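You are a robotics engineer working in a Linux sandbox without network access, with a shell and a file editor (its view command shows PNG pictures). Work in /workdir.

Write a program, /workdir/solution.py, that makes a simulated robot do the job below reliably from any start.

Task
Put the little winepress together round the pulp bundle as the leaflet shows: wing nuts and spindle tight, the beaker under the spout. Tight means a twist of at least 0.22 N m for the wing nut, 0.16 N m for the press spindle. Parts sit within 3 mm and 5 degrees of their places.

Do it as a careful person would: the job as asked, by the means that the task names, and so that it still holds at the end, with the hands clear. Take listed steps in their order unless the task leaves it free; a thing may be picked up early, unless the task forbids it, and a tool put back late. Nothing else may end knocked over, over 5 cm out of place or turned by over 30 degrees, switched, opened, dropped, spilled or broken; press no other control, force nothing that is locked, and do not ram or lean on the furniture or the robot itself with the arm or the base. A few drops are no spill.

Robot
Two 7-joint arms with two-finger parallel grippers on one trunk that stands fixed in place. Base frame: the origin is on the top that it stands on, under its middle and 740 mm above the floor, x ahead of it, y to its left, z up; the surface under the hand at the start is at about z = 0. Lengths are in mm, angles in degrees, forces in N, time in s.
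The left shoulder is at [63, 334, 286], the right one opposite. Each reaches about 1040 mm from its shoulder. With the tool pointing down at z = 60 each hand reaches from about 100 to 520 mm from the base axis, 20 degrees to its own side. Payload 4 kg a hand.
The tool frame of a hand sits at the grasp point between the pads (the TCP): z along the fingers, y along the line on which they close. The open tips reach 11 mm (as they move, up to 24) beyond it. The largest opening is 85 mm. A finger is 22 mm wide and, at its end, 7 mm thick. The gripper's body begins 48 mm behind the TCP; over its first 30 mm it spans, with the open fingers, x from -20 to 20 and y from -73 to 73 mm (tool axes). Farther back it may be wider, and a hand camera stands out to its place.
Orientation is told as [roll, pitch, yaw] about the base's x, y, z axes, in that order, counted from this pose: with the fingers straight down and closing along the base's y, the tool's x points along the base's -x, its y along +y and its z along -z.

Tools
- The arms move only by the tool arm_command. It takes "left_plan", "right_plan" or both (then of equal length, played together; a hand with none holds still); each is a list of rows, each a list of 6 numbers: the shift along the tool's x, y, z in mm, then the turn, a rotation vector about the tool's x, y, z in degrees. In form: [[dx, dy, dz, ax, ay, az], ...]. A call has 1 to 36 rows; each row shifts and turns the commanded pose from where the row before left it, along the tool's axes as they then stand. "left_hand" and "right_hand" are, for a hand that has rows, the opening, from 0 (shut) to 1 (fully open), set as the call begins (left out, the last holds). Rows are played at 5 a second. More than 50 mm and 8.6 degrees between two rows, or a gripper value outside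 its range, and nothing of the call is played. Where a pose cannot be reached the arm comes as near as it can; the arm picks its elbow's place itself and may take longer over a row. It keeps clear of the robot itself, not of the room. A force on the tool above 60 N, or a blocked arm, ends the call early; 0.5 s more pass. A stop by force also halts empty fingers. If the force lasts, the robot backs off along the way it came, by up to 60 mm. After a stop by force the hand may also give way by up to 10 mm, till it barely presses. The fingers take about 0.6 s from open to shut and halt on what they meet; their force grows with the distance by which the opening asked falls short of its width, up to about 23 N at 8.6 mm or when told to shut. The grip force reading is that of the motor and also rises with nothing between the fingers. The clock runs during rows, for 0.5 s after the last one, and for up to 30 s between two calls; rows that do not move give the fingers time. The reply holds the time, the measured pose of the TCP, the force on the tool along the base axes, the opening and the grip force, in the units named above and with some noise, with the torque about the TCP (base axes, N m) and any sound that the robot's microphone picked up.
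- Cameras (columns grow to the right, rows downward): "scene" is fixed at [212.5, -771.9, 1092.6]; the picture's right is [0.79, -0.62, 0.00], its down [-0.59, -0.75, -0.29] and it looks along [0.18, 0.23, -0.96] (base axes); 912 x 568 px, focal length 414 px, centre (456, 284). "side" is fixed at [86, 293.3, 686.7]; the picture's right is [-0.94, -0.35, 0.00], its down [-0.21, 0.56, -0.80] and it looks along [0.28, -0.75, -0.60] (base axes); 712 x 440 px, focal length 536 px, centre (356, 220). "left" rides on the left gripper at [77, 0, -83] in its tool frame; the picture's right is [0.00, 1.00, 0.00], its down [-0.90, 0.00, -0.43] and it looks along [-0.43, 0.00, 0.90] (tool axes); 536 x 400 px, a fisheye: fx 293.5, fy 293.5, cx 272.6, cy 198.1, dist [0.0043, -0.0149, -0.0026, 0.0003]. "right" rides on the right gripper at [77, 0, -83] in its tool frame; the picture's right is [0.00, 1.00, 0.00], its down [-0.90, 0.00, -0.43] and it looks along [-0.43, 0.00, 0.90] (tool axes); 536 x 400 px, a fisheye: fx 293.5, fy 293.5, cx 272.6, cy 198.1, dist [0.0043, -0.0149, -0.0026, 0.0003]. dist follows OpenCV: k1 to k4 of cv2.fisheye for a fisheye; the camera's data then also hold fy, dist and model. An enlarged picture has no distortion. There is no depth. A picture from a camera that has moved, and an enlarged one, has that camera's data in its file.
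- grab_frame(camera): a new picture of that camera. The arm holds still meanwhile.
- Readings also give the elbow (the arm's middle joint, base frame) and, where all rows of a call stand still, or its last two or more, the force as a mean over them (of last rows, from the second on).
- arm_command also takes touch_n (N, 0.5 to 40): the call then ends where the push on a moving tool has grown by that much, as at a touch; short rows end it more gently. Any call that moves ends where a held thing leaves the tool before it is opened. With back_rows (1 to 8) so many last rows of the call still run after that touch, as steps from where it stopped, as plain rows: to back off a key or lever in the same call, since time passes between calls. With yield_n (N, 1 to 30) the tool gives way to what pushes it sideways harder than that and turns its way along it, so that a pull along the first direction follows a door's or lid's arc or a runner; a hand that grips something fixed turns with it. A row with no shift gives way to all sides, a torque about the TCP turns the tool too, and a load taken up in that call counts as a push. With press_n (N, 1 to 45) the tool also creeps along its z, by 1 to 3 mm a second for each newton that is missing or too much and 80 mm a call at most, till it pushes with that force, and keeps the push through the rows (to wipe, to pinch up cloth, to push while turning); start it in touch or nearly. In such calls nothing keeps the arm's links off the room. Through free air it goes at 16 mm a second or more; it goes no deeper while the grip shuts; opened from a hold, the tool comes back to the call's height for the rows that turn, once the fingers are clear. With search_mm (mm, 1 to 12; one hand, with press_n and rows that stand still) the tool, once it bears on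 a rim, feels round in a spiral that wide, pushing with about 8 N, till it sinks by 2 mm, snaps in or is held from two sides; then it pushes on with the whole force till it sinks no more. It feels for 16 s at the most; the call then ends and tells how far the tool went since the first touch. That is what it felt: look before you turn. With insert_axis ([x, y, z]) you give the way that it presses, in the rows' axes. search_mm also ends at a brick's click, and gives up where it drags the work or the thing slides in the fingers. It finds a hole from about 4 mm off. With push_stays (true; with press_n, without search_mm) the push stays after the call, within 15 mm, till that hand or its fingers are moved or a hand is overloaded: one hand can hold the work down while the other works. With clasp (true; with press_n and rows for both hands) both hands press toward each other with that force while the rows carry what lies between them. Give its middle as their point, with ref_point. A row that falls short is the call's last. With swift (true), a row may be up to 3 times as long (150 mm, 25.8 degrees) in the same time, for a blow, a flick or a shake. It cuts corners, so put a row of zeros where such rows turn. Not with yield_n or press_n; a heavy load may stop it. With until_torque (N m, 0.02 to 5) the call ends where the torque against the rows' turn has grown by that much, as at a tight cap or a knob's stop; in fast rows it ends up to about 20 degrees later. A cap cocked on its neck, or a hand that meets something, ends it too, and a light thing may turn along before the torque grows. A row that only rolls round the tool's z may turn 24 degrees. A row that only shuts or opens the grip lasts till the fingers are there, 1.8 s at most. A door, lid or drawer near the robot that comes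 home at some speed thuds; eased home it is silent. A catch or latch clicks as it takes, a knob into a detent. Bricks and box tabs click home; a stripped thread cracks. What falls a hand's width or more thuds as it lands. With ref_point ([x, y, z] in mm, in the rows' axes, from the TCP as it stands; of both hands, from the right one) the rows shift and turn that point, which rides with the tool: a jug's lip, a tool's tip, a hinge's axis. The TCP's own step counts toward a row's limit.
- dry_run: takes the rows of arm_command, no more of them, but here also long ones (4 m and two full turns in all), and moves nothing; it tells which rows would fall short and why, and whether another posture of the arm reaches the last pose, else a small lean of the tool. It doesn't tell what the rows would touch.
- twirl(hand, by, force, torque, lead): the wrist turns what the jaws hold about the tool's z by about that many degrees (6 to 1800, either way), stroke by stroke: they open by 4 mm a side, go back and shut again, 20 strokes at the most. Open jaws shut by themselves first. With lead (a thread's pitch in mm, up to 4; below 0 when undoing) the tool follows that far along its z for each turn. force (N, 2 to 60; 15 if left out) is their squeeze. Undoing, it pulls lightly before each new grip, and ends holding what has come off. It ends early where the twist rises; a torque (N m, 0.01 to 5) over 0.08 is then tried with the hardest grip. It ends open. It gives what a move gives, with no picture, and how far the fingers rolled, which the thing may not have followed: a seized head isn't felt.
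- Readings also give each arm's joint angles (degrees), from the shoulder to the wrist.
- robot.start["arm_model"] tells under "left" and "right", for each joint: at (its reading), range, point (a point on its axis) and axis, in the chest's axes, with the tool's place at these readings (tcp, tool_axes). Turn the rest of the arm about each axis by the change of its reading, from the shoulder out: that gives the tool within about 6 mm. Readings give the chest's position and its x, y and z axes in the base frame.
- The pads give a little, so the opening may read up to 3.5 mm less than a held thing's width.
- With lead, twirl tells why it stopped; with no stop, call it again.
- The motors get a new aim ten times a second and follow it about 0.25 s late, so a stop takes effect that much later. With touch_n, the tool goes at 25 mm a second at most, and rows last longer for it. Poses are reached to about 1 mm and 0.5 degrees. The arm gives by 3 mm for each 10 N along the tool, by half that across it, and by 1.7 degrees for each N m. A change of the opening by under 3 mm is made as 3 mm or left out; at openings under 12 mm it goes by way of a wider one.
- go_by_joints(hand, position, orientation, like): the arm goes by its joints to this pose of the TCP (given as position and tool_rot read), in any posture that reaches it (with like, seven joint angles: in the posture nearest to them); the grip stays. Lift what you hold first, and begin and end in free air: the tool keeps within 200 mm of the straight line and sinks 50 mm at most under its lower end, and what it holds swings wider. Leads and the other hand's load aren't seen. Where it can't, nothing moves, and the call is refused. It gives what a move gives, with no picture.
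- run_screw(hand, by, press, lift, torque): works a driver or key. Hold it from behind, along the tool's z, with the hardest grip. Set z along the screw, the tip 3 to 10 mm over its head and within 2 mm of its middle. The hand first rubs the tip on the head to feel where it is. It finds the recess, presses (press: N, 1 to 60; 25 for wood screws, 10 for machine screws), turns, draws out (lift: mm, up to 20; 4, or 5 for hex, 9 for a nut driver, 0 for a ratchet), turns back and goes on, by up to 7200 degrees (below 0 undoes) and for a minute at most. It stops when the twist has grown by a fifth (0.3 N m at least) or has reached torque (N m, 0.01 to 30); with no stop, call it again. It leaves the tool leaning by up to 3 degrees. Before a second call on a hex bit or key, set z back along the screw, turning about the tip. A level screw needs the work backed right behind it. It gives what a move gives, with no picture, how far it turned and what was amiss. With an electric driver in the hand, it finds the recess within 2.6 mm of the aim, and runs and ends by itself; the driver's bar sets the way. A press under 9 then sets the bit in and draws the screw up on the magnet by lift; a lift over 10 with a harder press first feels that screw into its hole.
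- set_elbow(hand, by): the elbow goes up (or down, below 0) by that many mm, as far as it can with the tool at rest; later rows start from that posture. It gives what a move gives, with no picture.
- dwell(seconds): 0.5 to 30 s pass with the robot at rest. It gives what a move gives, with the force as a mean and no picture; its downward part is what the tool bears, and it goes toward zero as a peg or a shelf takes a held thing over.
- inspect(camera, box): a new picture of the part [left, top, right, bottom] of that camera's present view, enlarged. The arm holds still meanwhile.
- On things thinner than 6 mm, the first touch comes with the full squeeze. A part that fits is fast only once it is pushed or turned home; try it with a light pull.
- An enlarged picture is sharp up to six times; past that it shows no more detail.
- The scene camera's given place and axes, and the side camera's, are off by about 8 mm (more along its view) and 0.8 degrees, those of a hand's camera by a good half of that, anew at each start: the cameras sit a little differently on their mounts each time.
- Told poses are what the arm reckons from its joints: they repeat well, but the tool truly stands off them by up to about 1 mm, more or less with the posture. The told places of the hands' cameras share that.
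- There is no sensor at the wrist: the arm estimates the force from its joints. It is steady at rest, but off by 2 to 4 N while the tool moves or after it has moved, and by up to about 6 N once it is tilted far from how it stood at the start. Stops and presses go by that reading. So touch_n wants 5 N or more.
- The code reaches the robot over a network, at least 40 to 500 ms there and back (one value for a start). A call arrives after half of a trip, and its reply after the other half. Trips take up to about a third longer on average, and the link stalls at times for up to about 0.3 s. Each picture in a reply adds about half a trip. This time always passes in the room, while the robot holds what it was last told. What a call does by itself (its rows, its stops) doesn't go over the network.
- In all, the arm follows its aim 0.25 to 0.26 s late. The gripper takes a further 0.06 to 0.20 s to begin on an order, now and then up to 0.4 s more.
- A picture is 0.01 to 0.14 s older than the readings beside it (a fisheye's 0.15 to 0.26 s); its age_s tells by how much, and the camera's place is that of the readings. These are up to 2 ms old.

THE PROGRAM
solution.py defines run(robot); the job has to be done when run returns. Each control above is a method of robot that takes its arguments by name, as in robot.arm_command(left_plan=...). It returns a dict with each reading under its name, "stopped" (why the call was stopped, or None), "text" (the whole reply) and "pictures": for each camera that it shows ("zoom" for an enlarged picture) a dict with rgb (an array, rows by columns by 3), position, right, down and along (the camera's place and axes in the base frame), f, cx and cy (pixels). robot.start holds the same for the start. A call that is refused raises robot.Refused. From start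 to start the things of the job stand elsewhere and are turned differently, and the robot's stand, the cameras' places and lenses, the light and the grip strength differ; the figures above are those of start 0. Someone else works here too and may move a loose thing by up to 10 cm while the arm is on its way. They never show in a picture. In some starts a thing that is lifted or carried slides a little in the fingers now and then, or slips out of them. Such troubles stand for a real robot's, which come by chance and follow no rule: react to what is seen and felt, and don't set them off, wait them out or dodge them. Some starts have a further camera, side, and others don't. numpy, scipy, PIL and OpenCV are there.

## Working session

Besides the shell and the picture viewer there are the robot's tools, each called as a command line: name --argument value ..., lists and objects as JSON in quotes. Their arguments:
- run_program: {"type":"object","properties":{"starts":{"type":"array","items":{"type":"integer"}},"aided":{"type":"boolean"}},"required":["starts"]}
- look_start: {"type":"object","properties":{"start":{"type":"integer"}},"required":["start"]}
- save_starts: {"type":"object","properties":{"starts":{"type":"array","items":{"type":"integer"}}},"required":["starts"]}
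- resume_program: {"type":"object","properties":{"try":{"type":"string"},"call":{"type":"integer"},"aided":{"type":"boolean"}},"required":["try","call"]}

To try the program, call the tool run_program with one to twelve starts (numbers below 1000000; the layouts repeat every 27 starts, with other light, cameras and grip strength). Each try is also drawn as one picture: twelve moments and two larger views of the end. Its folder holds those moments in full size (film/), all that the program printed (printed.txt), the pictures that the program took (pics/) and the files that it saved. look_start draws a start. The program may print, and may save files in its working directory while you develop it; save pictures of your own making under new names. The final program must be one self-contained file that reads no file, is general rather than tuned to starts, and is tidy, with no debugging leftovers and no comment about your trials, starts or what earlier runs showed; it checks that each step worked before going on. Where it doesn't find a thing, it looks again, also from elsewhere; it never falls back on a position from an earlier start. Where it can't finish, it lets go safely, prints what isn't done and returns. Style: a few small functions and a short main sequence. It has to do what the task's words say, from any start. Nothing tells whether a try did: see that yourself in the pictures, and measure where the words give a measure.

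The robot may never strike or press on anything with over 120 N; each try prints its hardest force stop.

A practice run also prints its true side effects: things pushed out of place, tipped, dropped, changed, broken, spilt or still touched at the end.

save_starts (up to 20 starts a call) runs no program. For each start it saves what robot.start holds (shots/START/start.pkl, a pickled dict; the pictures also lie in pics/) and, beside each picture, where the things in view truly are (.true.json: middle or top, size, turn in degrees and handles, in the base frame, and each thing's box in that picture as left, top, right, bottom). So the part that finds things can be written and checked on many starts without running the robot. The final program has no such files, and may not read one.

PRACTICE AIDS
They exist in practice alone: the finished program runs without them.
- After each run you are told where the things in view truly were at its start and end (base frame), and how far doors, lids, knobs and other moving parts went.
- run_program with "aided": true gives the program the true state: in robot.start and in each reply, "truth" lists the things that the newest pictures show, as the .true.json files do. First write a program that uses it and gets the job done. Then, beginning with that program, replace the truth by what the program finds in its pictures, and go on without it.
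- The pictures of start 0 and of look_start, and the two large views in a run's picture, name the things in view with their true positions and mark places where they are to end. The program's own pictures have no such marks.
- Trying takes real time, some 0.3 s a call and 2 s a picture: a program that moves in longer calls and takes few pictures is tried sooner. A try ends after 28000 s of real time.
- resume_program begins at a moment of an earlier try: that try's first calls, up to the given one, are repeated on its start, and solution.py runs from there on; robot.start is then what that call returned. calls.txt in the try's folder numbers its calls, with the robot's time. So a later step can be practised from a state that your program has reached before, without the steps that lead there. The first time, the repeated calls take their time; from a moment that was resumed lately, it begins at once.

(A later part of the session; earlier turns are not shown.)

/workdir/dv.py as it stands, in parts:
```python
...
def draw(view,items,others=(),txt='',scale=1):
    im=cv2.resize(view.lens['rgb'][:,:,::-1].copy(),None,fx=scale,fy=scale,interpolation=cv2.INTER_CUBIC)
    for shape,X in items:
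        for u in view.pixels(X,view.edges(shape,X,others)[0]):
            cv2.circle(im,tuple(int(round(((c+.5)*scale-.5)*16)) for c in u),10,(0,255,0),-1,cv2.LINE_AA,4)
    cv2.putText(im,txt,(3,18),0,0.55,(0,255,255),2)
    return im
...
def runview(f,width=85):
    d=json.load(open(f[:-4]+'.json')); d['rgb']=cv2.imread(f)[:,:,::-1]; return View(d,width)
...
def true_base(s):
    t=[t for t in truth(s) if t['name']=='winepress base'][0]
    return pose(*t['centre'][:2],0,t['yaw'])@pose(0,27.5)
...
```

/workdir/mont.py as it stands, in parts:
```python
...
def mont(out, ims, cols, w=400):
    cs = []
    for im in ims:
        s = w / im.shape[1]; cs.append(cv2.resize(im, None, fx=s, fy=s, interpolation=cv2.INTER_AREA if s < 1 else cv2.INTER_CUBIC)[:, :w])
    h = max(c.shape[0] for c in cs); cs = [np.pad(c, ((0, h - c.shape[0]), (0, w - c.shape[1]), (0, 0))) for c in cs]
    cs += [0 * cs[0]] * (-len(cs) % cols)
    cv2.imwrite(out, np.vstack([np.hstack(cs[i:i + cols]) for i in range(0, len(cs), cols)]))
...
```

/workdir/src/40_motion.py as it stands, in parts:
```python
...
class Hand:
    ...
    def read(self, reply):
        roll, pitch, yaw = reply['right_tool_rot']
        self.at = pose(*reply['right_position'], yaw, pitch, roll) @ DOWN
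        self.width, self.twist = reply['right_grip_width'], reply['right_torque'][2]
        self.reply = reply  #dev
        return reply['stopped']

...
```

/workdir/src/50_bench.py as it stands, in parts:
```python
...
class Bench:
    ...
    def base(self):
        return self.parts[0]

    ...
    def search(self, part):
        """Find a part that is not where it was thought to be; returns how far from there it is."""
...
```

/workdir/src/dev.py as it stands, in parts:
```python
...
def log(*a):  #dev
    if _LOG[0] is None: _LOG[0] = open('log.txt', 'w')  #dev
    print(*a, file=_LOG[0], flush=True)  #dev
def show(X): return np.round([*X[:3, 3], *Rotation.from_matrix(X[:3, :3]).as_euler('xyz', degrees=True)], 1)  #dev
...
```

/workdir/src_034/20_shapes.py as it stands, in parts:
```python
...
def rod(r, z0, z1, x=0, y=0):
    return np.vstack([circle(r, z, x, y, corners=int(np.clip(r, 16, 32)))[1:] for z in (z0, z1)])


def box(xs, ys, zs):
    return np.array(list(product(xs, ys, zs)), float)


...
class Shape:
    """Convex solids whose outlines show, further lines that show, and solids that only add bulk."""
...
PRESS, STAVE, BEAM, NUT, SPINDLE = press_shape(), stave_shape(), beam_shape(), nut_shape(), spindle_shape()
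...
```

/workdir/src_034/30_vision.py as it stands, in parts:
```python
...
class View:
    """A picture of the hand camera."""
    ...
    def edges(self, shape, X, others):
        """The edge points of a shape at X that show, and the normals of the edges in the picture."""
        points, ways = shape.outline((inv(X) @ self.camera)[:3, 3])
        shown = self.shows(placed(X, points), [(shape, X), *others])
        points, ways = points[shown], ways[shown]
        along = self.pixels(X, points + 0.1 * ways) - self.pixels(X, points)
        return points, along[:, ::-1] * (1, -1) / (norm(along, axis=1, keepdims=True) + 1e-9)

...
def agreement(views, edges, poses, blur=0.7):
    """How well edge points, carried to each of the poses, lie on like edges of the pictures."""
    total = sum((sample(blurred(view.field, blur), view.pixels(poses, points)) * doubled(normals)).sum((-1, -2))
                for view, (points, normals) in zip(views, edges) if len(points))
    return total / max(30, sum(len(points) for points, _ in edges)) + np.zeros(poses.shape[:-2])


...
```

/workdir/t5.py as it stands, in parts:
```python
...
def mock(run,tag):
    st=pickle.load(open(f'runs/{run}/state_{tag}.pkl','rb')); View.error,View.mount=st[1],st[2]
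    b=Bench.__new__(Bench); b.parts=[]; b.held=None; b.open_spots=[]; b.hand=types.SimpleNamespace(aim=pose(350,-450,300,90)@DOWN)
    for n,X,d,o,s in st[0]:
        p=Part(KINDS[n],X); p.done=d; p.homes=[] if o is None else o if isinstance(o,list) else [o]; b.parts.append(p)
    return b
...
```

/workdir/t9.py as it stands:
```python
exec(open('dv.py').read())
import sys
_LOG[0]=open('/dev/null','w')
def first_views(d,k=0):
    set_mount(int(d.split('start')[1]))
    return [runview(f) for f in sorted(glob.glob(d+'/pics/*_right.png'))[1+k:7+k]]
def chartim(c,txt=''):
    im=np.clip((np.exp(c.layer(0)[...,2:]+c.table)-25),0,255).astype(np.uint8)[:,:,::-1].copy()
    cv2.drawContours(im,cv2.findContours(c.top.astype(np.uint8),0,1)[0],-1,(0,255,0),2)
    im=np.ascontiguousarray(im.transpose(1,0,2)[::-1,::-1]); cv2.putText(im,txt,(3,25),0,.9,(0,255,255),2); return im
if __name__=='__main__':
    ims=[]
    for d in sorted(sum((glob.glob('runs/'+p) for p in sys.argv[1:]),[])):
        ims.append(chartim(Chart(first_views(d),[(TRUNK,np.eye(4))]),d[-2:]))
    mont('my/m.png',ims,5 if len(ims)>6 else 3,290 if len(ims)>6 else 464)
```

View /workdir/my/m.png

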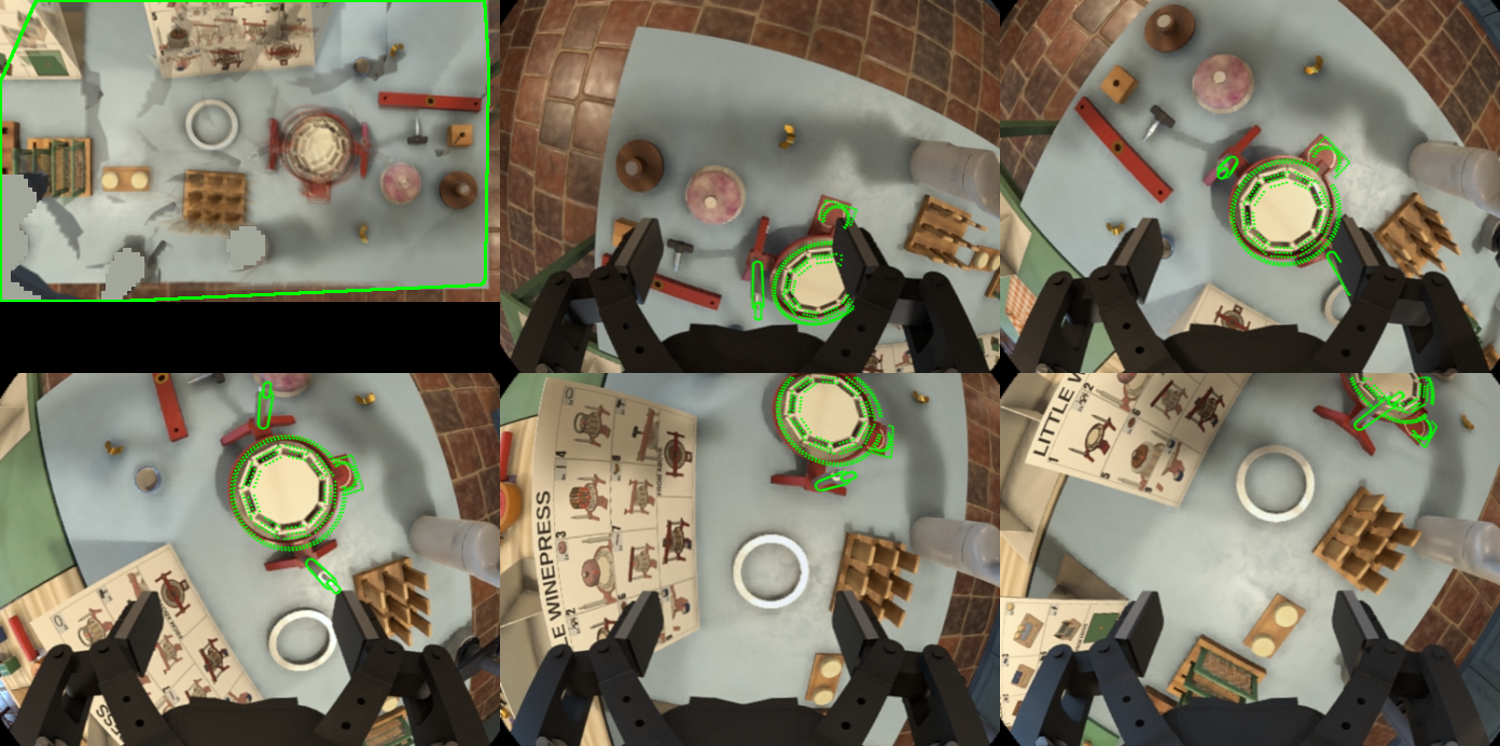

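```bash
cd /workdir && python3 an.py 035 107 98 96 99 104 | cut -c1-900; grep -n "STATE follower0" runs/035_start107/log.txt
```

```text
035_start104 
  bundle0@103: L0.29 L0.3 H0.28 H0.24 put-0.8 L0.26 off [-0.2 1.1 0. ] 1.0 0.8
  hoop0@475: L0.6 L0.6 H0.54 H0.51 put-6.2 L0.59 off [0.7 1.1 0. ] 0.1 0.1
  nut0@723: stop L0.52 L0.53 H0.47 <it found no way there; nothing moved@565> H0.49 put0.0 stop L0.55 L0.55 H0.48 <it found no way there; nothing moved@595> H0.5 put-0.4 stop L0.53 L0.54 H0.51 H0.49 put4.4 stop L0.38 L0.47 H0.47 <it found no way there; nothing moved@651> H0.47 put0.6 stop L0.47 L0.47 H0.47 H0.51 put-0.3 L0.51 L0.51 H0.49 H0.46 put-1.4 L0.47 off [0.1 -0. 0. ] -0.4 0.3
  nut1@843: stop L0.49 L0.47 H0.44 <it found no way there; nothing moved@746> H0.45 put-0.1 stop L0.4 L0.45 H0.45 <it found no way there; nothing moved@775> H0.46 put-0.5 stop L0.45 L0.45 H0.45 H0.5 put-0.9 L0.54 L0.51 H0.5 H0.44 put-0.5 L0.48 off [0.8 0.2 -0. ] -0.9 0.4
  END: stop L0.35 L0.38 H0.45 H0.46 put4.7 L0.25 L0.22 SEARCH <UP the spindle is not to be seen@1263>
035_start107 
  bundle0@109: L0.26 L0.27 H0.29 H0.26 put-0.3 L0.28 off [-0.9 -1.1 0. ] 1.2 1.1
  stave6@340: L0.5 L0.48 H0.48 H0.38 P0.17[-0.9, 1.3, 0.2] put1.3 L0.46 off [0. -0.3 0. ] 1.5 0.4
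  hoop0@440: L0.55 L0.56 H0.47 H0.54 put-3.1 L0.56 off [0.8 0.5 0. ] 0.1 0.3
  END: L0.67 L0.68 <the fingers missed the beam@492> L0.19 SEARCH found[664 -344 -1 0 0 95] L0.68 L0.68 H0.68 H0.59 P0.34[1.9, -8.2, 2.2] put-5.2 L0.59 off [7.5 3.6 0. ] -12.3 1.0 <the beam sits badly@563> L0.59 L0.6 H0.59 H0.59 put-5.8 L0.58 off [7.6 3.3 0. ] -12.2 0.9 <the beam sits badly@589> L0.55 L0.56 H0.55 H0.55 put-4.8 L0.48 off [9.3 3.8 0. ] -10.5 1.8 <the beam sits badly@617> L0.53 L0.57 H0.55 H0.54 put-5.7 L0.58 off [4.9 2.2 0. ] -13.6 0.6 <the beam sits badly@646> L0.59 L0.59 H0.6 H0.58 put-5.2 L0.58 off [7.2 3.3 0. ] -12.4 0.9 <the beam sits badly@674> L0.52 L0.52 H0.55 H0.56 [-3.7 -0.0 6.1 0.4 -11.8 -0.4] P0.33[1.2, 16.9, -2.2] put-5.9 L0.55 off [7.7 3.2 0. ] -12.2 0.8 <the beam sits 
035_start96 
  bundle0@209: L0.29 L0.29 H0.27 H0.15 [13.4 0.5 3.7 6.0 42.2 -1.8] <the bundle has slid in the fingers@85> H0.21 [-9.4 -0.3 -3.2 -1.0 -9.5 -0.1] put9.0 L0.27 L0.3 H0.23 H0.2 [3.4 -0.5 4.5 0.5 17.0 0.2] P0.32[-6.9, -7.8, 3.1] put6.0 L0.16 <the bundle sits badly@124> L0.2 L0.25 L0.26 {left the tool; the commanded pose is now the measu} SEARCH found[380 -504 77 0 -1 154] <the bundle has slipped out@155> L0.25 L0.28 H0.27 H0.24 put3.6 L0.22 off [-5.9 3.3 -0. ] 1.0 2.0 NUDGE L0.23 off [-6.7 3.6 0. ] 2.0 1.7 L0.24 off [-0.5 -0.8 0. ] 0.8 1.6 L0.23 off [0.5 -1.4 0. ] 0.1 0.8
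  stave0@340: <stopped in row 12 (right hand): the force on the tool passed@212> <stopped in row 7 (right hand): the force on the tool passed @214> {60 N (the readings are from after the stop); the} <stopped in row 8 (right hand): the force on the tool passed @222> L0.23 SEARCH found[72 -164 0 0 0 76] L0.54 L0.54 H0.55 H0.53 [-5.0 0.6 5.9 0.6 -17.8 0.7] P0.02[11.6, -6.7, -1.3] P0.02[-9.3, -5.3, 4.0] SEARCH found[277 -244 1 0 0 -10] <the press does not show where it stood@292> H0.49 put-6.1 L0.42 L0.52 H0.57 H0.55 put-0.8 L0.41 off [0.4 0.4 0. ] -0.1 0.4
  END: L0.2 SEARCH found[71 -168 0 0 0 77] SEARCH found[150 -118 0 2 -1 78] L0.27 SEARCH found[153 -110 0 3 1 77] stop SEARCH found[33 -154 3 2 -1 81] <the stave cannot be gripped where it lies@471> L0.2 SEARCH found[72 -168 0 0 0 77] SEARCH found[34 -155 4 2 -1 82] stop SEARCH found[33 -155 3 2 -1 83] <the stave cannot be gripped where it lies@586> L0.15 <UP dev cap on searches@620>
035_start98 
  bundle0@120: L0.29 L0.29 H0.28 H0.31 put0.9 L0.29 off [-2.1 0.9 0. ] 0.9 0.4 NUDGE L0.28 off [-1.6 0.9 0. ] 0.2 1.3 L0.27 off [0.3 0.6 0. ] 0.1 1.2 L0.28 off [-0.2 0.2 -0. ] 1.0 1.1
  stave1@403: L0.54 L0.57 H0.56 H0.61 P0.03[9.2, -4.1, 2.0] P0.03[5.0, -3.6, 3.6] SEARCH found[351 -576 2 0 0 143] <the press does not show where it stood@204> H0.37 [-6.5 0.4 0.3 -1.3 7.8 0.0] put27.7 FEEL() put20.2 H0.36 [-16.6 -0.7 -0.6 -0.2 -12.8 0.4] put33.7 FEEL() put29.8 H0.33 [4.1 1.5 7.2 -1.3 -5.5 -0.6] put3.9 L0.53 L0.58 L0.58 H0.62 H0.58 put93.4 FEEL() H0.57 put93.9 FEEL() <the stave does not go into its place@347> H0.63 put-0.5 L0.67 L0.67 H0.61 H0.6 put-0.3 L0.55 P0.25[-0.2, -0.2, -0.4] off [0. 0. 0.] -0.5 0.2
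  stave2@970: L0.64 L0.66 H0.61 H0.55 P0.06[16.4, -14.3, 1.0] P0.07[-15.3, -5.1, -1.0] SEARCH found[352 -510 0 0 0 -87] <the press does not show where it stood@449> H0.39 put0.6 L0.64 L0.65 H0.58 H0.56 P0.24[-1.7, 0.8, 0.1] put93.4 FEEL() H0.59 P0.24[-0.1, 0.2, 0.0] put93.3 FEEL() <the stave does not go into its place@545> H0.42 put-0.2 L0.61 L0.64 H0.56 H0.56 P0.24[0.1, -0.1, -0.0] put93.4 FEEL() H0.57 P0.25[0.0, 0.1, 0.0] put93.2 FEEL() <the stave does not go into its place@630> H0.37 put0.2 L0.66 L0.66 H0.53 H0.56 P0.25[-0.5, 0.1, 0.0] put93.4 FEEL() H0.57 P0.24[0.6, -0.3, -0.1] put93.1 FEEL() <the stave
  END: L0.5 L0.5 H0.56 H0.58 P0.22[-0.7, -0.5, 0.3] put93.2 FEEL() H0.58 P0.22[0.1, -0.1, 0.1] put93.7 FEEL() <the stave does not go into its place@1043> H0.48 put0.1 L0.59 L0.59 H0.55 H0.56 P0.25[-0.1, -0.0, -0.1] put93.7 FEEL() H0.56 P0.25[-0.0, -0.6, -0.3] put93.7 FEEL() <the stave does not go into its place@1127> H0.4 put12.8 FEEL(it sank and bears agai) put-1.4 L0.49 L0.51 H0.52 H0.57 P0.21[0.2, 0.7, 0.3] put93.3 FEEL() H0.6 P0.21[-0.4, -0.6, -0.1] put93.6 FEEL() <the stave does not go into its place@1221> H0.48 put0.1 L0.49 L0.49 H0.54 H0.5 P0.25[0.7, 0.1, -0.1] put93.6 FEEL() H0.46 put93.6 FEEL() <the stave does not go into its place@1307> H0.53 put-0.8 L0.51 L0.49 H0.53 H0.5 P0.24[0.2, -0.3
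035_start99 
  END: L0.32 L0.34 H0.28 H0.2 [13.0 -0.2 5.2 7.8 31.2 -6.1] P0.4[-7.5, -1.4, 1.8] put-0.6 L0.24 off [9.6 -3.9 0. ] 0.2 2.9 NUDGE L0.28 off [10.3 -4.2 0. ] 0.0 2.2 NUDGE L0.28 off [10.7 -3.8 0. ] 0.2 1.9 NUDGE L0.27 off [10.8 -3.7 0. ] 0.4 1.9 <the bundle sits badly@131> L0.25 L0.26 <the fingers missed the bundle@147> L0.25 L0.26 <the fingers missed the bundle@161> L0.22 L0.22 <the fingers missed the bundle@177> L0.23 L0.24 <the fingers missed the bundle@192> L0.24 L0.23 <the fingers missed the bundle@207> L0.21 L0.24 <the fingers missed the bundle@222> L0.22 L0.23 <the fingers missed the bundle@238> L0.21 L0.22 <the fingers missed the bundle@253> L0.25 L0.25 <the fingers missed the bundle@267> <UP 
540:STATE follower0 t 474.7
```

```bash
cd /workdir && awk '$1=="t"{t=$2} t>=58&&t<=92' runs/035_start99/log.txt | sed 's/ \+/ /g; s/\[ /[/g' | cut -c1-230 | grep -v candidate; grep "^found" runs/035_start99/log.txt | sed 's/ \+/ /g'
```

```text
 t 72.8 12 {'right_hand': 1.0} [249.1 -764. 123. -0.1 0.2 -134.9] err [-0.3 -0.1 0.2 0.1 0.2 -0.1] F [0.2, -0.5, 0.1] Tz -0.03 w 85.1 J [-84, 37, -28, 96, 20, 52, 94] 
locate bundle 0.32 [250.2 -762.3 7.2 1.2 0.5 0. ] moved [0.7 2.1 2. 1.9 0.7 0. ]
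 -> fit007
 t 74.5 3 [251.2 -763. 125.4 0. -0.4 -134.9] err [0.3 0.1 0.1 0.1 -0.2 -0.2] F [0.2, -1.0, -0.3] Tz -0.03 w 85.1 J [-84, 37, -27, 96, 21, 52, 93] 
locate bundle 0.34 [250.3 -762.5 7.1 1.2 0.3 0. ] moved [0.1 -0.1 -0.1 -0.1 -0.2 0. ]
 -> fit008
 t 76.1 3 [250.3 -763.8 125.3 -0.1 0.1 -135.4] err [-0.1 0.2 0. 0.2 -0.1 0.2] F [0.0, -1.2, -1.1] Tz -0.1 w 85.1 J [-84, 37, -28, 95, 20, 53, 94] 
 t 77.3 1 {'right_hand': 0.3941176470588235} [250.3 -763.8 125.3 -0.1 0.1 -135.4] err [-0.1 0.2 0. 0.2 -0.1 0.2] F [0.1, -1.4, -1.1] Tz -0.09 w 33.6 J [-84, 37, -28, 96, 20, 53, 94] 
 t 80.3 8 {'touch_n': 10} [250.3 -763.1 70.2 -0.1 0.2 -135.4] err [0.4 -0.3 0.1 0.2 -0. 0.2] F [-0.2, 1.4, 1.2] Tz -0.08 w 33.6 J [-82, 42, -25, 99, 23, 45, 91] 
 t 81.6 1 {'right_hand': 0.0} [250. -762.9 70.4 -0.2 0.1 -135.4] err [0.3 -0.7 -0.1 0.3 -0.1 0.2] F [-0.9, 1.6, 1.4] Tz -0.09 w 19.8 J [-82, 42, -25, 98, 23, 45, 91] 
 t 84.0 9 [250.5 -763.5 137.7 -0.1 0.2 -135.4] err [0.3 0.1 0.6 0.2 -0. 0.2] F [-0.7, 0.4, -3.8] Tz -0.07 w 19.8 J [-84, 36, -28, 95, 19, 54, 94] 
hold bundle 0.28 moved [0.6 0.2 -0.5 0. -0. -0.3]
 -> fit009
 travel [401.8 -524.7 191.7 0.7 -0.8 149.7] cost 12 12 top 192.0
 t 87.6 12 [401.9 -524.3 192. 0.7 -0.7 149.8] err [-0.1 -0.4 -0.3 -0. 0.1 -0.1] F [-0.5, -2.5, -3.9] Tz -0.1 w 19.8 J [-39, 20, -13, 105, 6, 56, -7] 
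hold bundle 0.2 moved [13. -0.2 5.2 7.8 31.2 -6.1]
 -> fit010
press 0.4 moved [-7.5 -1.4 0.7 -0. 0. 1.8]
 -> fit011
 t 90.1 6 [410.9 -520.5 201. 11.5 -31.1 141.9] err [0.3 0. -0.4 -0.1 0.2 -0. ] F [1.4, -0.6, -2.1] Tz -0.08 w 19.8 J [-30, 43, -10, 74, 9, 97, -15] 
found base [ 405.2 -518.6 -6.8 0.2 -0.3 -174.4]
found leaflet [ 570.2 -239.6 -0. 0.8 -0.1 -0.5]
found rack [ 217.9 -246.6 -0.2 0.2 0.1 90.7]
found block [ 366.8 -912.9 0.1 0. 0. -0.3]
found beam [ 516.3 -731.1 -1.4 0.5 -0.1 174.8]
found hoop [ 440.1 -237.3 -0.4 0.3 0.1 0. ]
found follower [ 84.1 -860.6 -0.6 -0.2 0. -0. ]
found bundle [ 249.6 -764.4 5.2 -0.7 -0.2 0. ]
found beaker [ 141.5 -464.6 -0.5 -0. 0.1 -0. ]
found spindle [ 0.8 -648.5 7.9 88.5 0. 106.1]
found nut [ 161.4 -647.1 8. 90.5 -5.7 6.6]
found nut [ 173.7 -555.2 8.3 90. -5.8 -47.4]
```

```bash
cd /workdir && awk '$1=="t"{t=$2} t>=68&&t<=86' runs/035_start96/log.txt | sed 's/ \+/ /g; s/\[ /[/g' | cut -c1-230 | grep -v candidate; grep "^found" runs/035_start96/log.txt | head -3| sed 's/ \+/ /g';  awk '$1=="t"{t=$2} t>=205&&t<=226' runs/035_start96/log.txt | sed 's/ \+/ /g; s/\[ /[/g' | cut -c1-230 | grep -v candidate
```

```text
 t 71.2 10 {'right_hand': 1.0} [331.1 -745.9 120.1 0.1 0.2 -120.1] err [-0.2 -0.2 0.6 -0.1 0.2 -0. ] F [-0.8, 2.0, -0.4] Tz -0.14 w 84.8 J [-77, 41, -32, 91, 25, 55, 96] 
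locate bundle 0.29 [326.6 -746.6 5.5 -1.5 5.3 -0.1] moved [-0.6 -0.4 2.6 -0.9 -0.2 -0.1]
 -> fit007
 t 72.8 3 [330.8 -746. 124. 0.2 0.1 -120.1] err [-0.8 -0.1 0. -0.3 0.3 -0.1] F [-0.3, 1.8, -0.1] Tz -0.19 w 84.8 J [-77, 41, -33, 91, 25, 56, 96] 
locate bundle 0.29 [326.2 -746.5 4.6 -1.4 5.7 -0.1] moved [-0.4 0.1 -0.9 0.1 0.4 0. ]
 -> fit008
 t 74.4 3 [330.8 -744.8 122.5 -0.3 -0.4 -120.1] err [-0.2 -0.4 0. 0. -0.1 -0.2] F [-1.3, -0.8, -1.2] Tz -0.17 w 84.8 J [-76, 41, -32, 91, 25, 56, 96] 
 t 75.8 1 {'right_hand': 0.3941176470588235} [330.8 -744.8 122.5 -0.3 -0.4 -120.1] err [-0.2 -0.4 0. 0. -0.1 -0.2] F [-1.3, -0.8, -1.2] Tz -0.15 w 33.5 J [-76, 41, -32, 91, 25, 56, 96] 
 t 78.8 8 {'touch_n': 10} [331.3 -744.7 66.9 -0.3 -0.4 -120.1] err [0.1 -0. 0.6 0. -0.1 -0.2] F [-0.8, 0.3, 2.0] Tz -0.05 w 33.5 J [-74, 45, -29, 94, 28, 48, 93] 
 t 80.0 1 {'right_hand': 0.0} [331.6 -744.9 67.4 -0.3 -0.4 -120.1] err [0.1 0.3 0.1 0. -0.1 -0.2] F [-0.9, -0.1, 3.0] Tz -0.09 w 20.5 J [-74, 45, -29, 94, 28, 48, 93] 
 t 82.4 9 [330.7 -744.5 139.4 -0.3 -0.4 -120.1] err [-0. -0.6 -0.1 0. -0.1 -0.2] F [-0.3, -1.0, -3.9] Tz -0.17 w 20.5 J [-76, 39, -32, 90, 24, 58, 97] 
hold bundle 0.27 moved [0.4 0.1 -0.7 -1.3 0.7 0.1]
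 -> fit009
 travel [411.9 -520.8 191.1 2.6 2.9 166. ] cost 12 12 top 191.0
 t 85.9 12 [411.6 -520.4 190.7 2.8 3. 166. ] err [-0.4 -0.4 0.4 -0.2 0.1 0. ] F [-1.5, -0.2, -4.3] Tz -0.12 w 20.5 J [-41, 19, -18, 108, 10, 51, 4] 
hold bundle 0.15 moved [13.4 0.5 3.7 6. 42.2 -1.8]
 -> fit010
TROUBLE the bundle has slid in the fingers
 travel [331.7 -745.2 101.7 -1.6 -1.1 -120. ] cost 15 15 top 191.0
found base [ 406.2 -525.4 0.4 0.3 -0.3 151.4]
found leaflet [ 567.1 -200.4 -0.2 -0.5 -0.1 -2.9]
found rack [ 260. -229.2 0.3 0.1 0.2 78.4]
 t 205.8 1 {'right_hand': 0.3941176470588235} [422. -519. 145.4 -0.3 10. 154.1] err [0.3 0.2 0.2 0.2 0. 0.2] F [-0.1, 0.6, -0.1] Tz -0.29 w 33.5 J [-34, 20, -7, 118, 3, 33, -1] 
 t 207.4 5 [421.1 -519. 200.7 -0.4 10. 154.1] err [-0.4 0.6 -0.2 0.3 0. 0.2] F [0.2, -0.4, -0.7] Tz -0.2 w 33.5 J [-34, 14, -7, 112, 2, 43, 0] 
 t 208.6 1 {'right_hand': 1.0} [421.2 -519. 200.8 -0.4 10. 154.1] err [-0.3 0.6 -0.3 0.3 0. 0.2] F [0.2, -0.4, -0.7] Tz -0.2 w 85.2 J [-34, 14, -7, 112, 2, 43, 0] 
locate bundle 0.23 [422.6 -519.6 79.7 -0.3 0.8 139.1] moved [-0.9 0.5 -0.6 1.3 0.2 0. ]
 -> fit032
press 0.44 moved [0. -0.1 0.1 -0. 0. 0.2]
 -> fit033
offset bundle [0.5 -1.4 0. ] 0.1 0.8
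STATE bundle0 t 208.6
grip stave direct 1.4 [203.4 -267. 99.1 0. -30. -101.6] 9
 travel [203.4 -267. 154.1 0. -30. -101.6] cost 16 16 top 201.0
 t 212.3 16 {'right_hand': 1.0} [304.9 -289.5 189.7 10.7 -13.4 -135.2] err [-19.2 104. -30. 2.1 13.1 32.6] F [0.5, 0.2, -0.2] Tz -0.1 w 79.5 J [2, 10, -29, 125, 22, 59, 2] stops so far: 1, the hardest at 64 N | stopped in row 12 (
TROUBLE stopped in row 12 (right hand): the force on the tool passed its limit at 64 N (the readings are from after the stop); the commanded pose is now the measured one
grip stave direct 2.15 [203.4 -267. 99.1 0. -30. -101.6] 9
 travel [203.4 -267. 154.1 0. -30. -101.6] cost 7 7 top 190.0
 t 214.7 7 {'right_hand': 1.0} [229.4 -259. 175.4 -1.3 -26. -108.1] err [0.8 23.9 -24.9 4.3 4.1 5.7] F [-1.1, 0.6, -2.4] Tz -0.07 w 85.2 J [11, 17, -38, 126, 20, 67, 10] stops so far: 2, the hardest at 72 N | stopped in row 7 (rig
TROUBLE stopped in row 7 (right hand): the force on the tool passed its limit at 72 N (the readings are from after the stop); the commanded pose is now the measured one
grip stave direct 3.06 [203.4 -267. 99.1 0. -30. -101.6] 9
 travel [203.4 -267. 154.1 0. -30. -101.6] cost 3 3 top 175.0
 t 216.2 3 {'right_hand': 1.0} [208.9 -260.9 168.5 -4.1 -28.6 -101.3] err [-1. 4.2 -16. 3.9 1.4 -0.3] F [15.9, 3.7, 47.9] Tz -0.74 w 85.5 J [14, 19, -40, 128, 21, 67, 9] stops so far: 2, the hardest at 72 N
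 t 217.8 5 [187.7 -258.9 364.9 1.3 -29.7 -101.8] err [5.3 -20.1 15.8 -5.2 -1.1 0.5] F [-0.1, 1.6, -2.3] Tz -0.24 w 85.2 J [11, -5, -39, 107, 12, 103, 29] stops so far: 2, the hardest at 72 N
 t 220.4 0 joints [203.5 -267.2 399.7 0. -0.2 -101.8] err [-0.2 0.2 0.3 0. -0.2 0.2] F [-1.7, -0.1, -1.5] Tz -0.11 w 85.2 J [23, -22, 0, 106, 0, 96, 55] stops so far: 2, the hardest at 72 N
 travel [203.4 -267. 154.1 0. -30. -101.6] cost 8 8 top 400.0
 t 222.8 8 {'right_hand': 1.0} [204.7 -268.3 178.2 -0.7 -27.6 -101.6] err [-12.9 1.6 -20.4 0.7 2.4 -0. ] F [0.8, 0.3, -0.1] Tz -0.08 w 85.2 J [30, 12, -21, 131, 17, 65, 15] stops so far: 3, the hardest at 72 N | stopped in row 8 (
TROUBLE stopped in row 8 (right hand): the force on the tool passed its limit at 60 N (the readings are from after the stop); the commanded pose is now the measured one
grip stave direct 3.39 [203.1 -268.1 99.2 0. 20. 78.4] 9
 travel [203.1 -268.1 154.2 0. 20. 78.4] cost 24 24 top 178.0
```

```bash
cd /workdir && cat > t26.py <<'E'
exec(open('t9.py').read().split("if __name__")[0])
import re
for d in sorted(glob.glob('runs/03[0-5]_*')):
    s=int(d.split('start')[1])
    L=open(d+'/log.txt').read()
    m=re.search(r'found base \[([^\]]*)\]',L)
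    if not m: continue
    v=[float(x) for x in m[1].split()]; t=show(true_base(s))
    q=re.findall(r'calibration fit ([\d.]+)',L)
    e=(v[5]-t[5]+180)%360-180
    if abs(e)>5 or d[5:8]=='035': print(d[5:],round(e),q)
E
python3 t26.py
```

```text
034_start77 80 ['0.41', '0.42', '0.4', '0.41', '0.19', '0.43']
034_start80 -80 ['0.36', '0.41', '0.45', '0.42', '0.38', '0.42']
034_start81 -81 ['0.46', '0.54', '0.47', '0.49', '0.43', '0.46']
035_start100 0 ['0.59', '0.56', '0.57', '0.6', '0.58', '0.35']
035_start101 0 ['0.59', '0.57', '0.57', '0.56', '0.55', '0.35']
035_start102 0 ['0.61', '0.57', '0.6', '0.59', '0.6', '0.5']
035_start103 66 ['0.28', '0.29', '0.28', '0.29', '0.33']
035_start104 0 ['0.64', '0.6', '0.61', '0.63', '0.61', '0.36']
035_start107 -160 ['0.42', '0.51', '0.37', '0.45', '0.39', '0.45']
035_start94 0 ['0.64', '0.62', '0.63', '0.64', '0.66', '0.57']
035_start95 0 ['0.62', '0.63', '0.62', '0.66', '0.64', '0.44']
035_start96 -120 ['0.4', '0.47', '0.37', '0.41', '0.41', '0.4']
035_start97 0 ['0.62', '0.64', '0.64', '0.63', '0.64', '0.5']
035_start98 79 ['0.41', '0.45', '0.41', '0.5', '0.51', '0.41']
035_start99 -74 ['0.44', '0.57', '0.48', '0.36', '0.37', '0.43']
```

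```bash
cd /workdir && cat > t27.py <<'E'
exec(open('t5.py').read().split("if __name__")[0])
exec(open('cases.py').read().split("def cases")[0].split("import re")[1])
run='035_start94'; b=mock(run,'survey')
fs=sorted([f for f in glob.glob(f'runs/{run}/pics/*.png') if '/000_' not in f],key=lambda f:int(f.split('/')[-1].split('_')[0]))
print([f[-14:] for f in fs[:14]])
ims=[draw(runview(f),[(PRESS,b.base.X)],scale=1) for f in fs[6:11]]
print([i.shape for i in ims])
mont('my/m.png',ims[:4],2,760)
E
cat t5.py | head -20; python3 t27.py
```

```text
exec(open('dv.py').read())
import sys,types
_LOG[0]=open('/dev/null','w')
def mock(run,tag):
    st=pickle.load(open(f'runs/{run}/state_{tag}.pkl','rb')); View.error,View.mount=st[1],st[2]
    b=Bench.__new__(Bench); b.parts=[]; b.held=None; b.open_spots=[]; b.hand=types.SimpleNamespace(aim=pose(350,-450,300,90)@DOWN)
    for n,X,d,o,s in st[0]:
        p=Part(KINDS[n],X); p.done=d; p.homes=[] if o is None else o if isinstance(o,list) else [o]; b.parts.append(p)
    return b
def jobof(i):
    k=dict(STEPS[i][1].keywords); n,every=k.pop('name'),k.pop('every'); seats=SEATS[n]
    return n,Job(np.concatenate([spun(s,every) for s in seats]),**k)
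if __name__=='__main__':
  for d in sorted(glob.glob('runs/026_start*')):
    run=d[5:]; out=[]
    for i,tag in ((6,'beam0'),(8,'tightnut1'),(10,'tightspindle0')):
        if not os.path.exists(f'{d}/state_{tag}.pkl'): continue
        b=mock(run,tag); n,job=jobof(i)
        for p in b.all(n):
            t=time.time(); g=plan(b,p,job)
['/007_right.png', '/010_right.png', '/014_right.png', '/017_right.png', '/021_right.png', '/024_right.png', 's/028_zoom.png', 's/032_zoom.png', 's/036_zoom.png', 's/039_zoom.png', 's/043_zoom.png', 's/045_zoom.png', 's/049_zoom.png', '/054_right.png']
[(536, 536, 3), (536, 536, 3), (536, 536, 3), (536, 536, 3), (536, 536, 3)]
```

View /workdir/my/m.png

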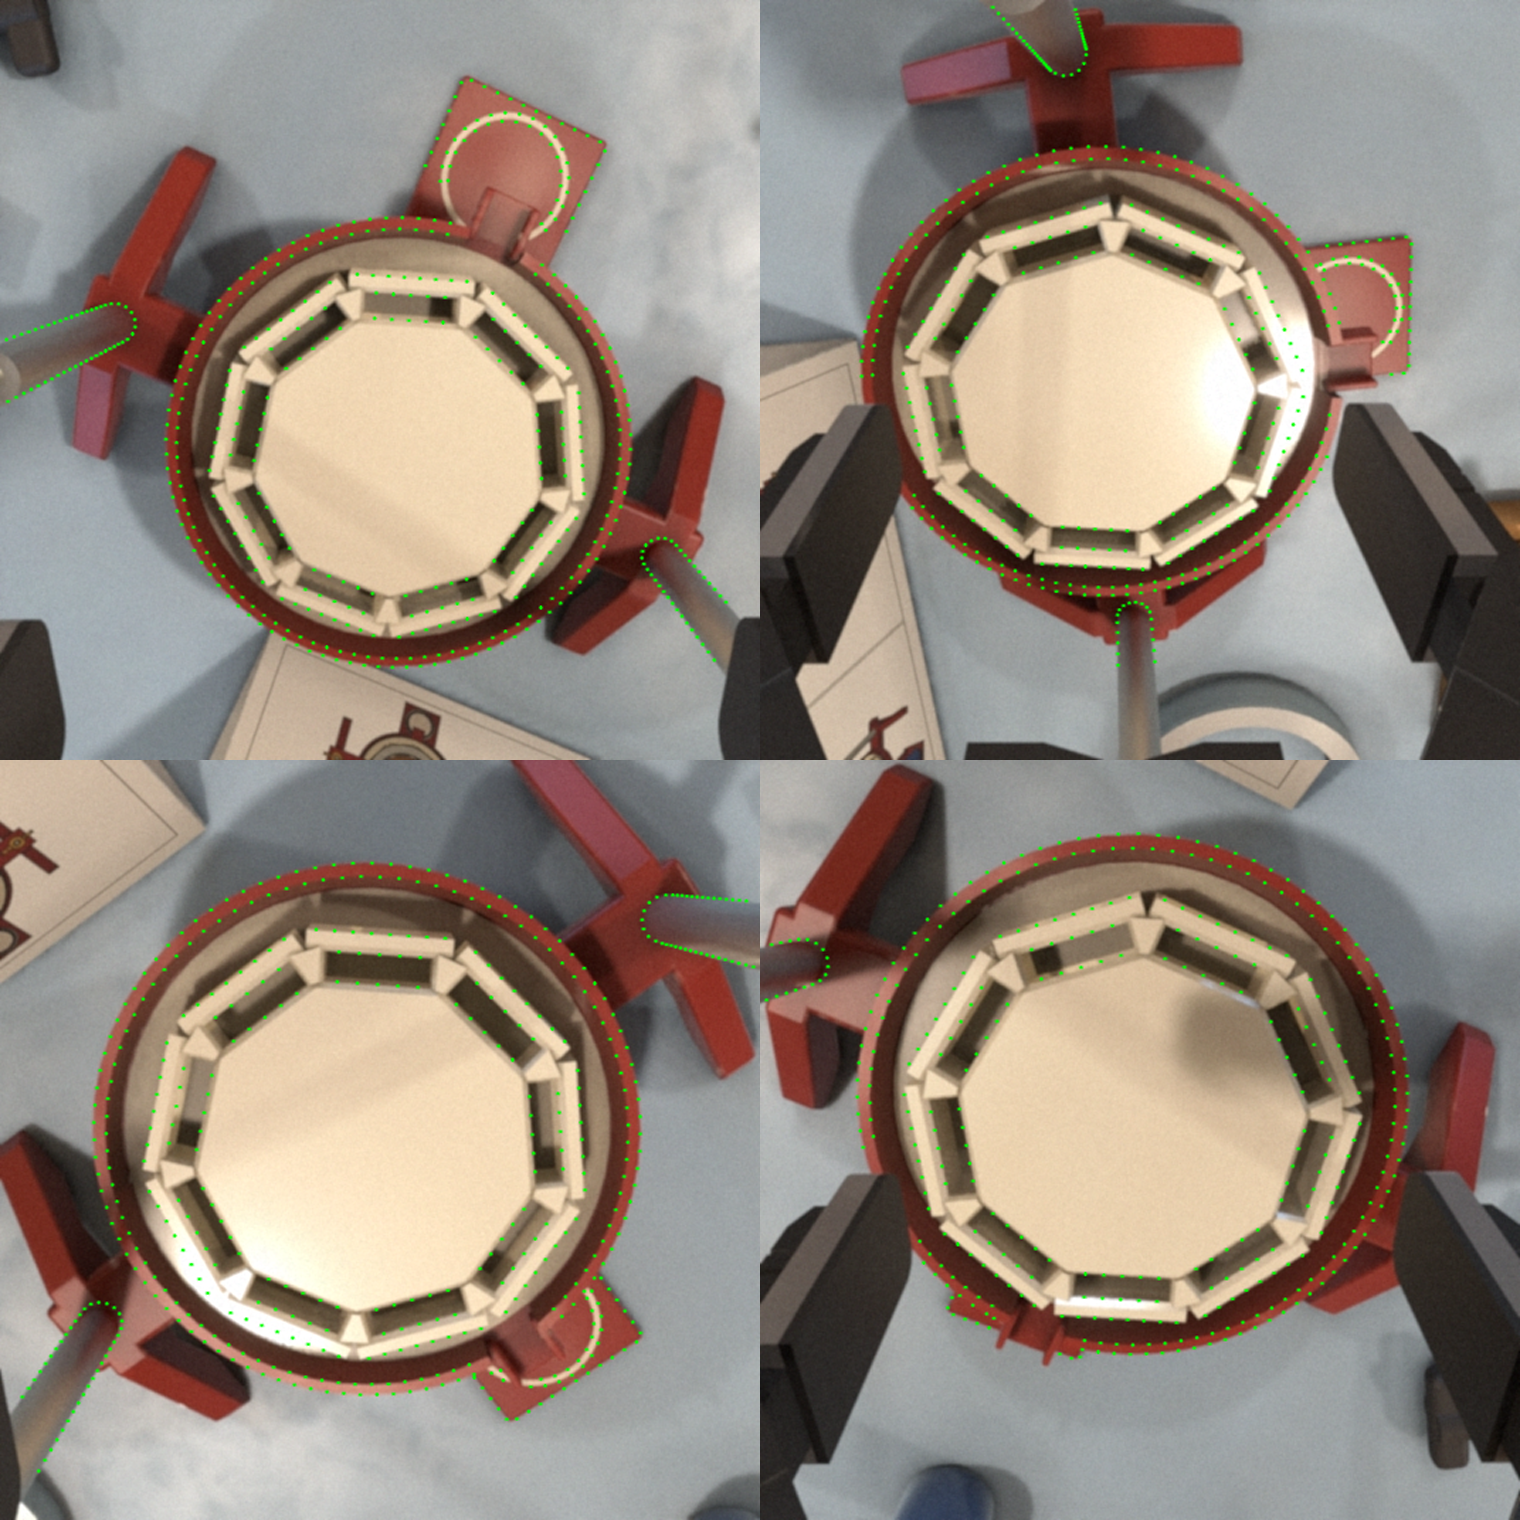

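```bash
cd /workdir && cat > t28.py <<'E'
exec(open('t5.py').read().split("if __name__")[0])
from scipy.optimize import minimize
data=[]
for run in ('035_start94','035_start95','035_start97'):
    b=mock(run,'survey'); E=View.error
    fs=sorted([f for f in glob.glob(f'runs/{run}/pics/*.png') if '/000_' not in f],key=lambda f:int(f.split('/')[-1].split('_')[0]))
    for f in fs[6:11]:
        v=runview(f); v.told=v.told@E; data.append((v,b.base.X))
View.error=np.eye(4)
hid=Shape([],bulk=[rod(91.8,50,70),rod(8,46,172,125),rod(8,46,172,-125)])
def feet(p):
    x0,x1,Y,zt,y1,z1,X,hy,zt2=p
    foot=np.vstack([box((x0,x1),(-Y,Y),(0,zt)),box((x0,x1),(-y1,y1),(z1,))])
    return Shape([foot,foot*(-1,1,1),box((-X,X),(-hy,hy),(20,zt2))],spacing=5)
def score(p,blur):
    s=feet(p); return np.mean([agreement([v],[v.edges(s,X,[(hid,X)])],X,blur) for v,X in data])
p=np.array([116,134,95,8,25,38,139,17,46.])
for blur,st in ((3,3),(1.5,1.5),(0.8,0.7)):
  for it in range(2):
    for i in range(9):
        c=[p+np.eye(9)[i]*st*k for k in (-2,-1,0,1,2)]; p=max(c,key=lambda q:score(q,blur))
  print(p,score(p,.7))
ims=[draw(v,[(feet(p),X)],[(hid,X)]) for v,X in data[:4]]
mont('my/m.png',ims,2,600)
E
time python3 t28.py
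```

```text
[119. 134.  83.  -4.  28.  41. 139.  14.  49.] 0.24338783702312672
[119.  132.5  78.5  -4.   31.   41.  137.5  14.   50.5] 0.33744950409730384
[119.  132.5  79.2  -3.3  31.   41.  137.5  15.4  49.1] 0.3495352615505059
real	0m14.954s
user	0m14.923s
sys	0m0.143s
```

View /workdir/my/m.png

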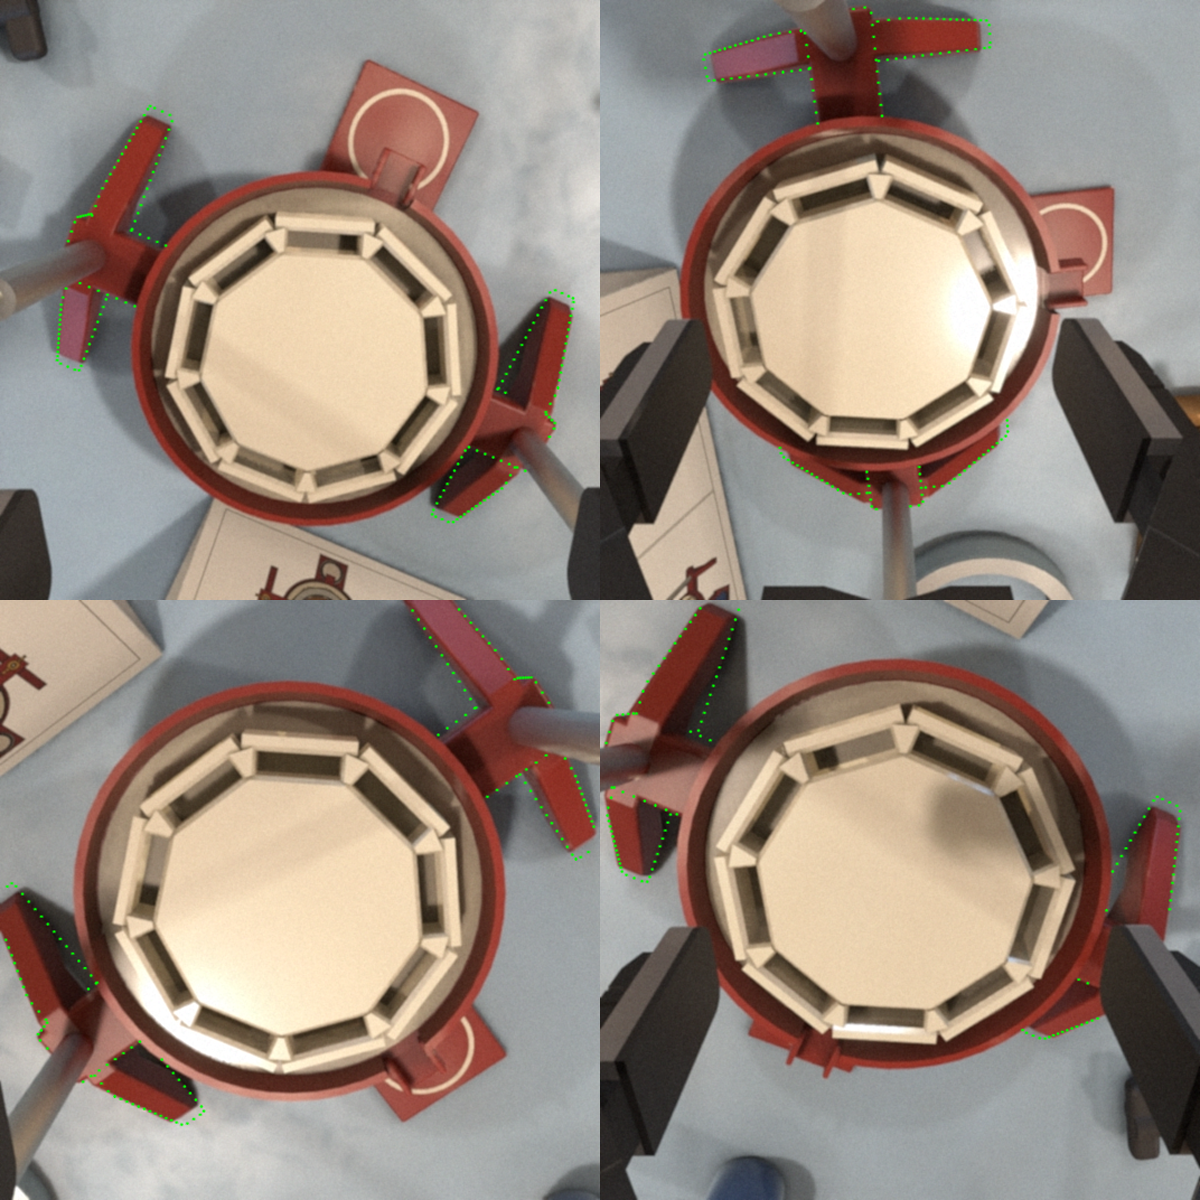

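```bash
cd /workdir && python3 - <<'E'
s=open('t28.py').read()
a=s.index('def feet'); b=s.index('def score')
s=s[:a]+'''def feet(p):
    w0,w1,Y,zt,z0,z1,X,hy,zt2,Y2,zb=p
    leg=np.vstack([box((125-w0,125+w0),(14,),(z0,z1)),box((125-w1,125+w1),(Y,),(zt,)),box((125-w1,125+w1),(Y,Y2),(0,))])
    return Shape([leg*(x,y,1) for x in(1,-1) for y in (1,-1)]+[box((-X,X),(-hy,hy),(zb,zt2))],spacing=5)
'''+s[b:]
s=s.replace("np.array([116,134,95,8,25,38,139,17,46.])","np.array([8,7,75,10,22,44,138,15,47.,62,22])").replace('range(9)','range(11)').replace('eye(9)','eye(11)').replace('((3,3),(1.5,1.5),(0.8,0.7))','((2,1.5),(1.2,1),(0.8,0.5),(0.7,0.25))')
open('t28.py','w').write(s)
E
time python3 t28.py
```

```text
[  9.5   7.   72.   10.   23.5  47.  138.   15.   48.5  57.5  28. ] 0.38952480618163693
[  9.5   7.   71.   10.   26.5  49.  137.   15.   50.5  57.5  32. ] 0.4273731693601658
[  8.5   7.5  70.5  10.   27.   50.  137.   15.   50.5  57.5  31.5] 0.46629663809952226
[  8.2   7.5  70.5  10.   27.   50.  137.2  15.   50.5  56.5  32. ] 0.4682524196692829
real	0m24.128s
user	0m24.069s
sys	0m0.146s
```

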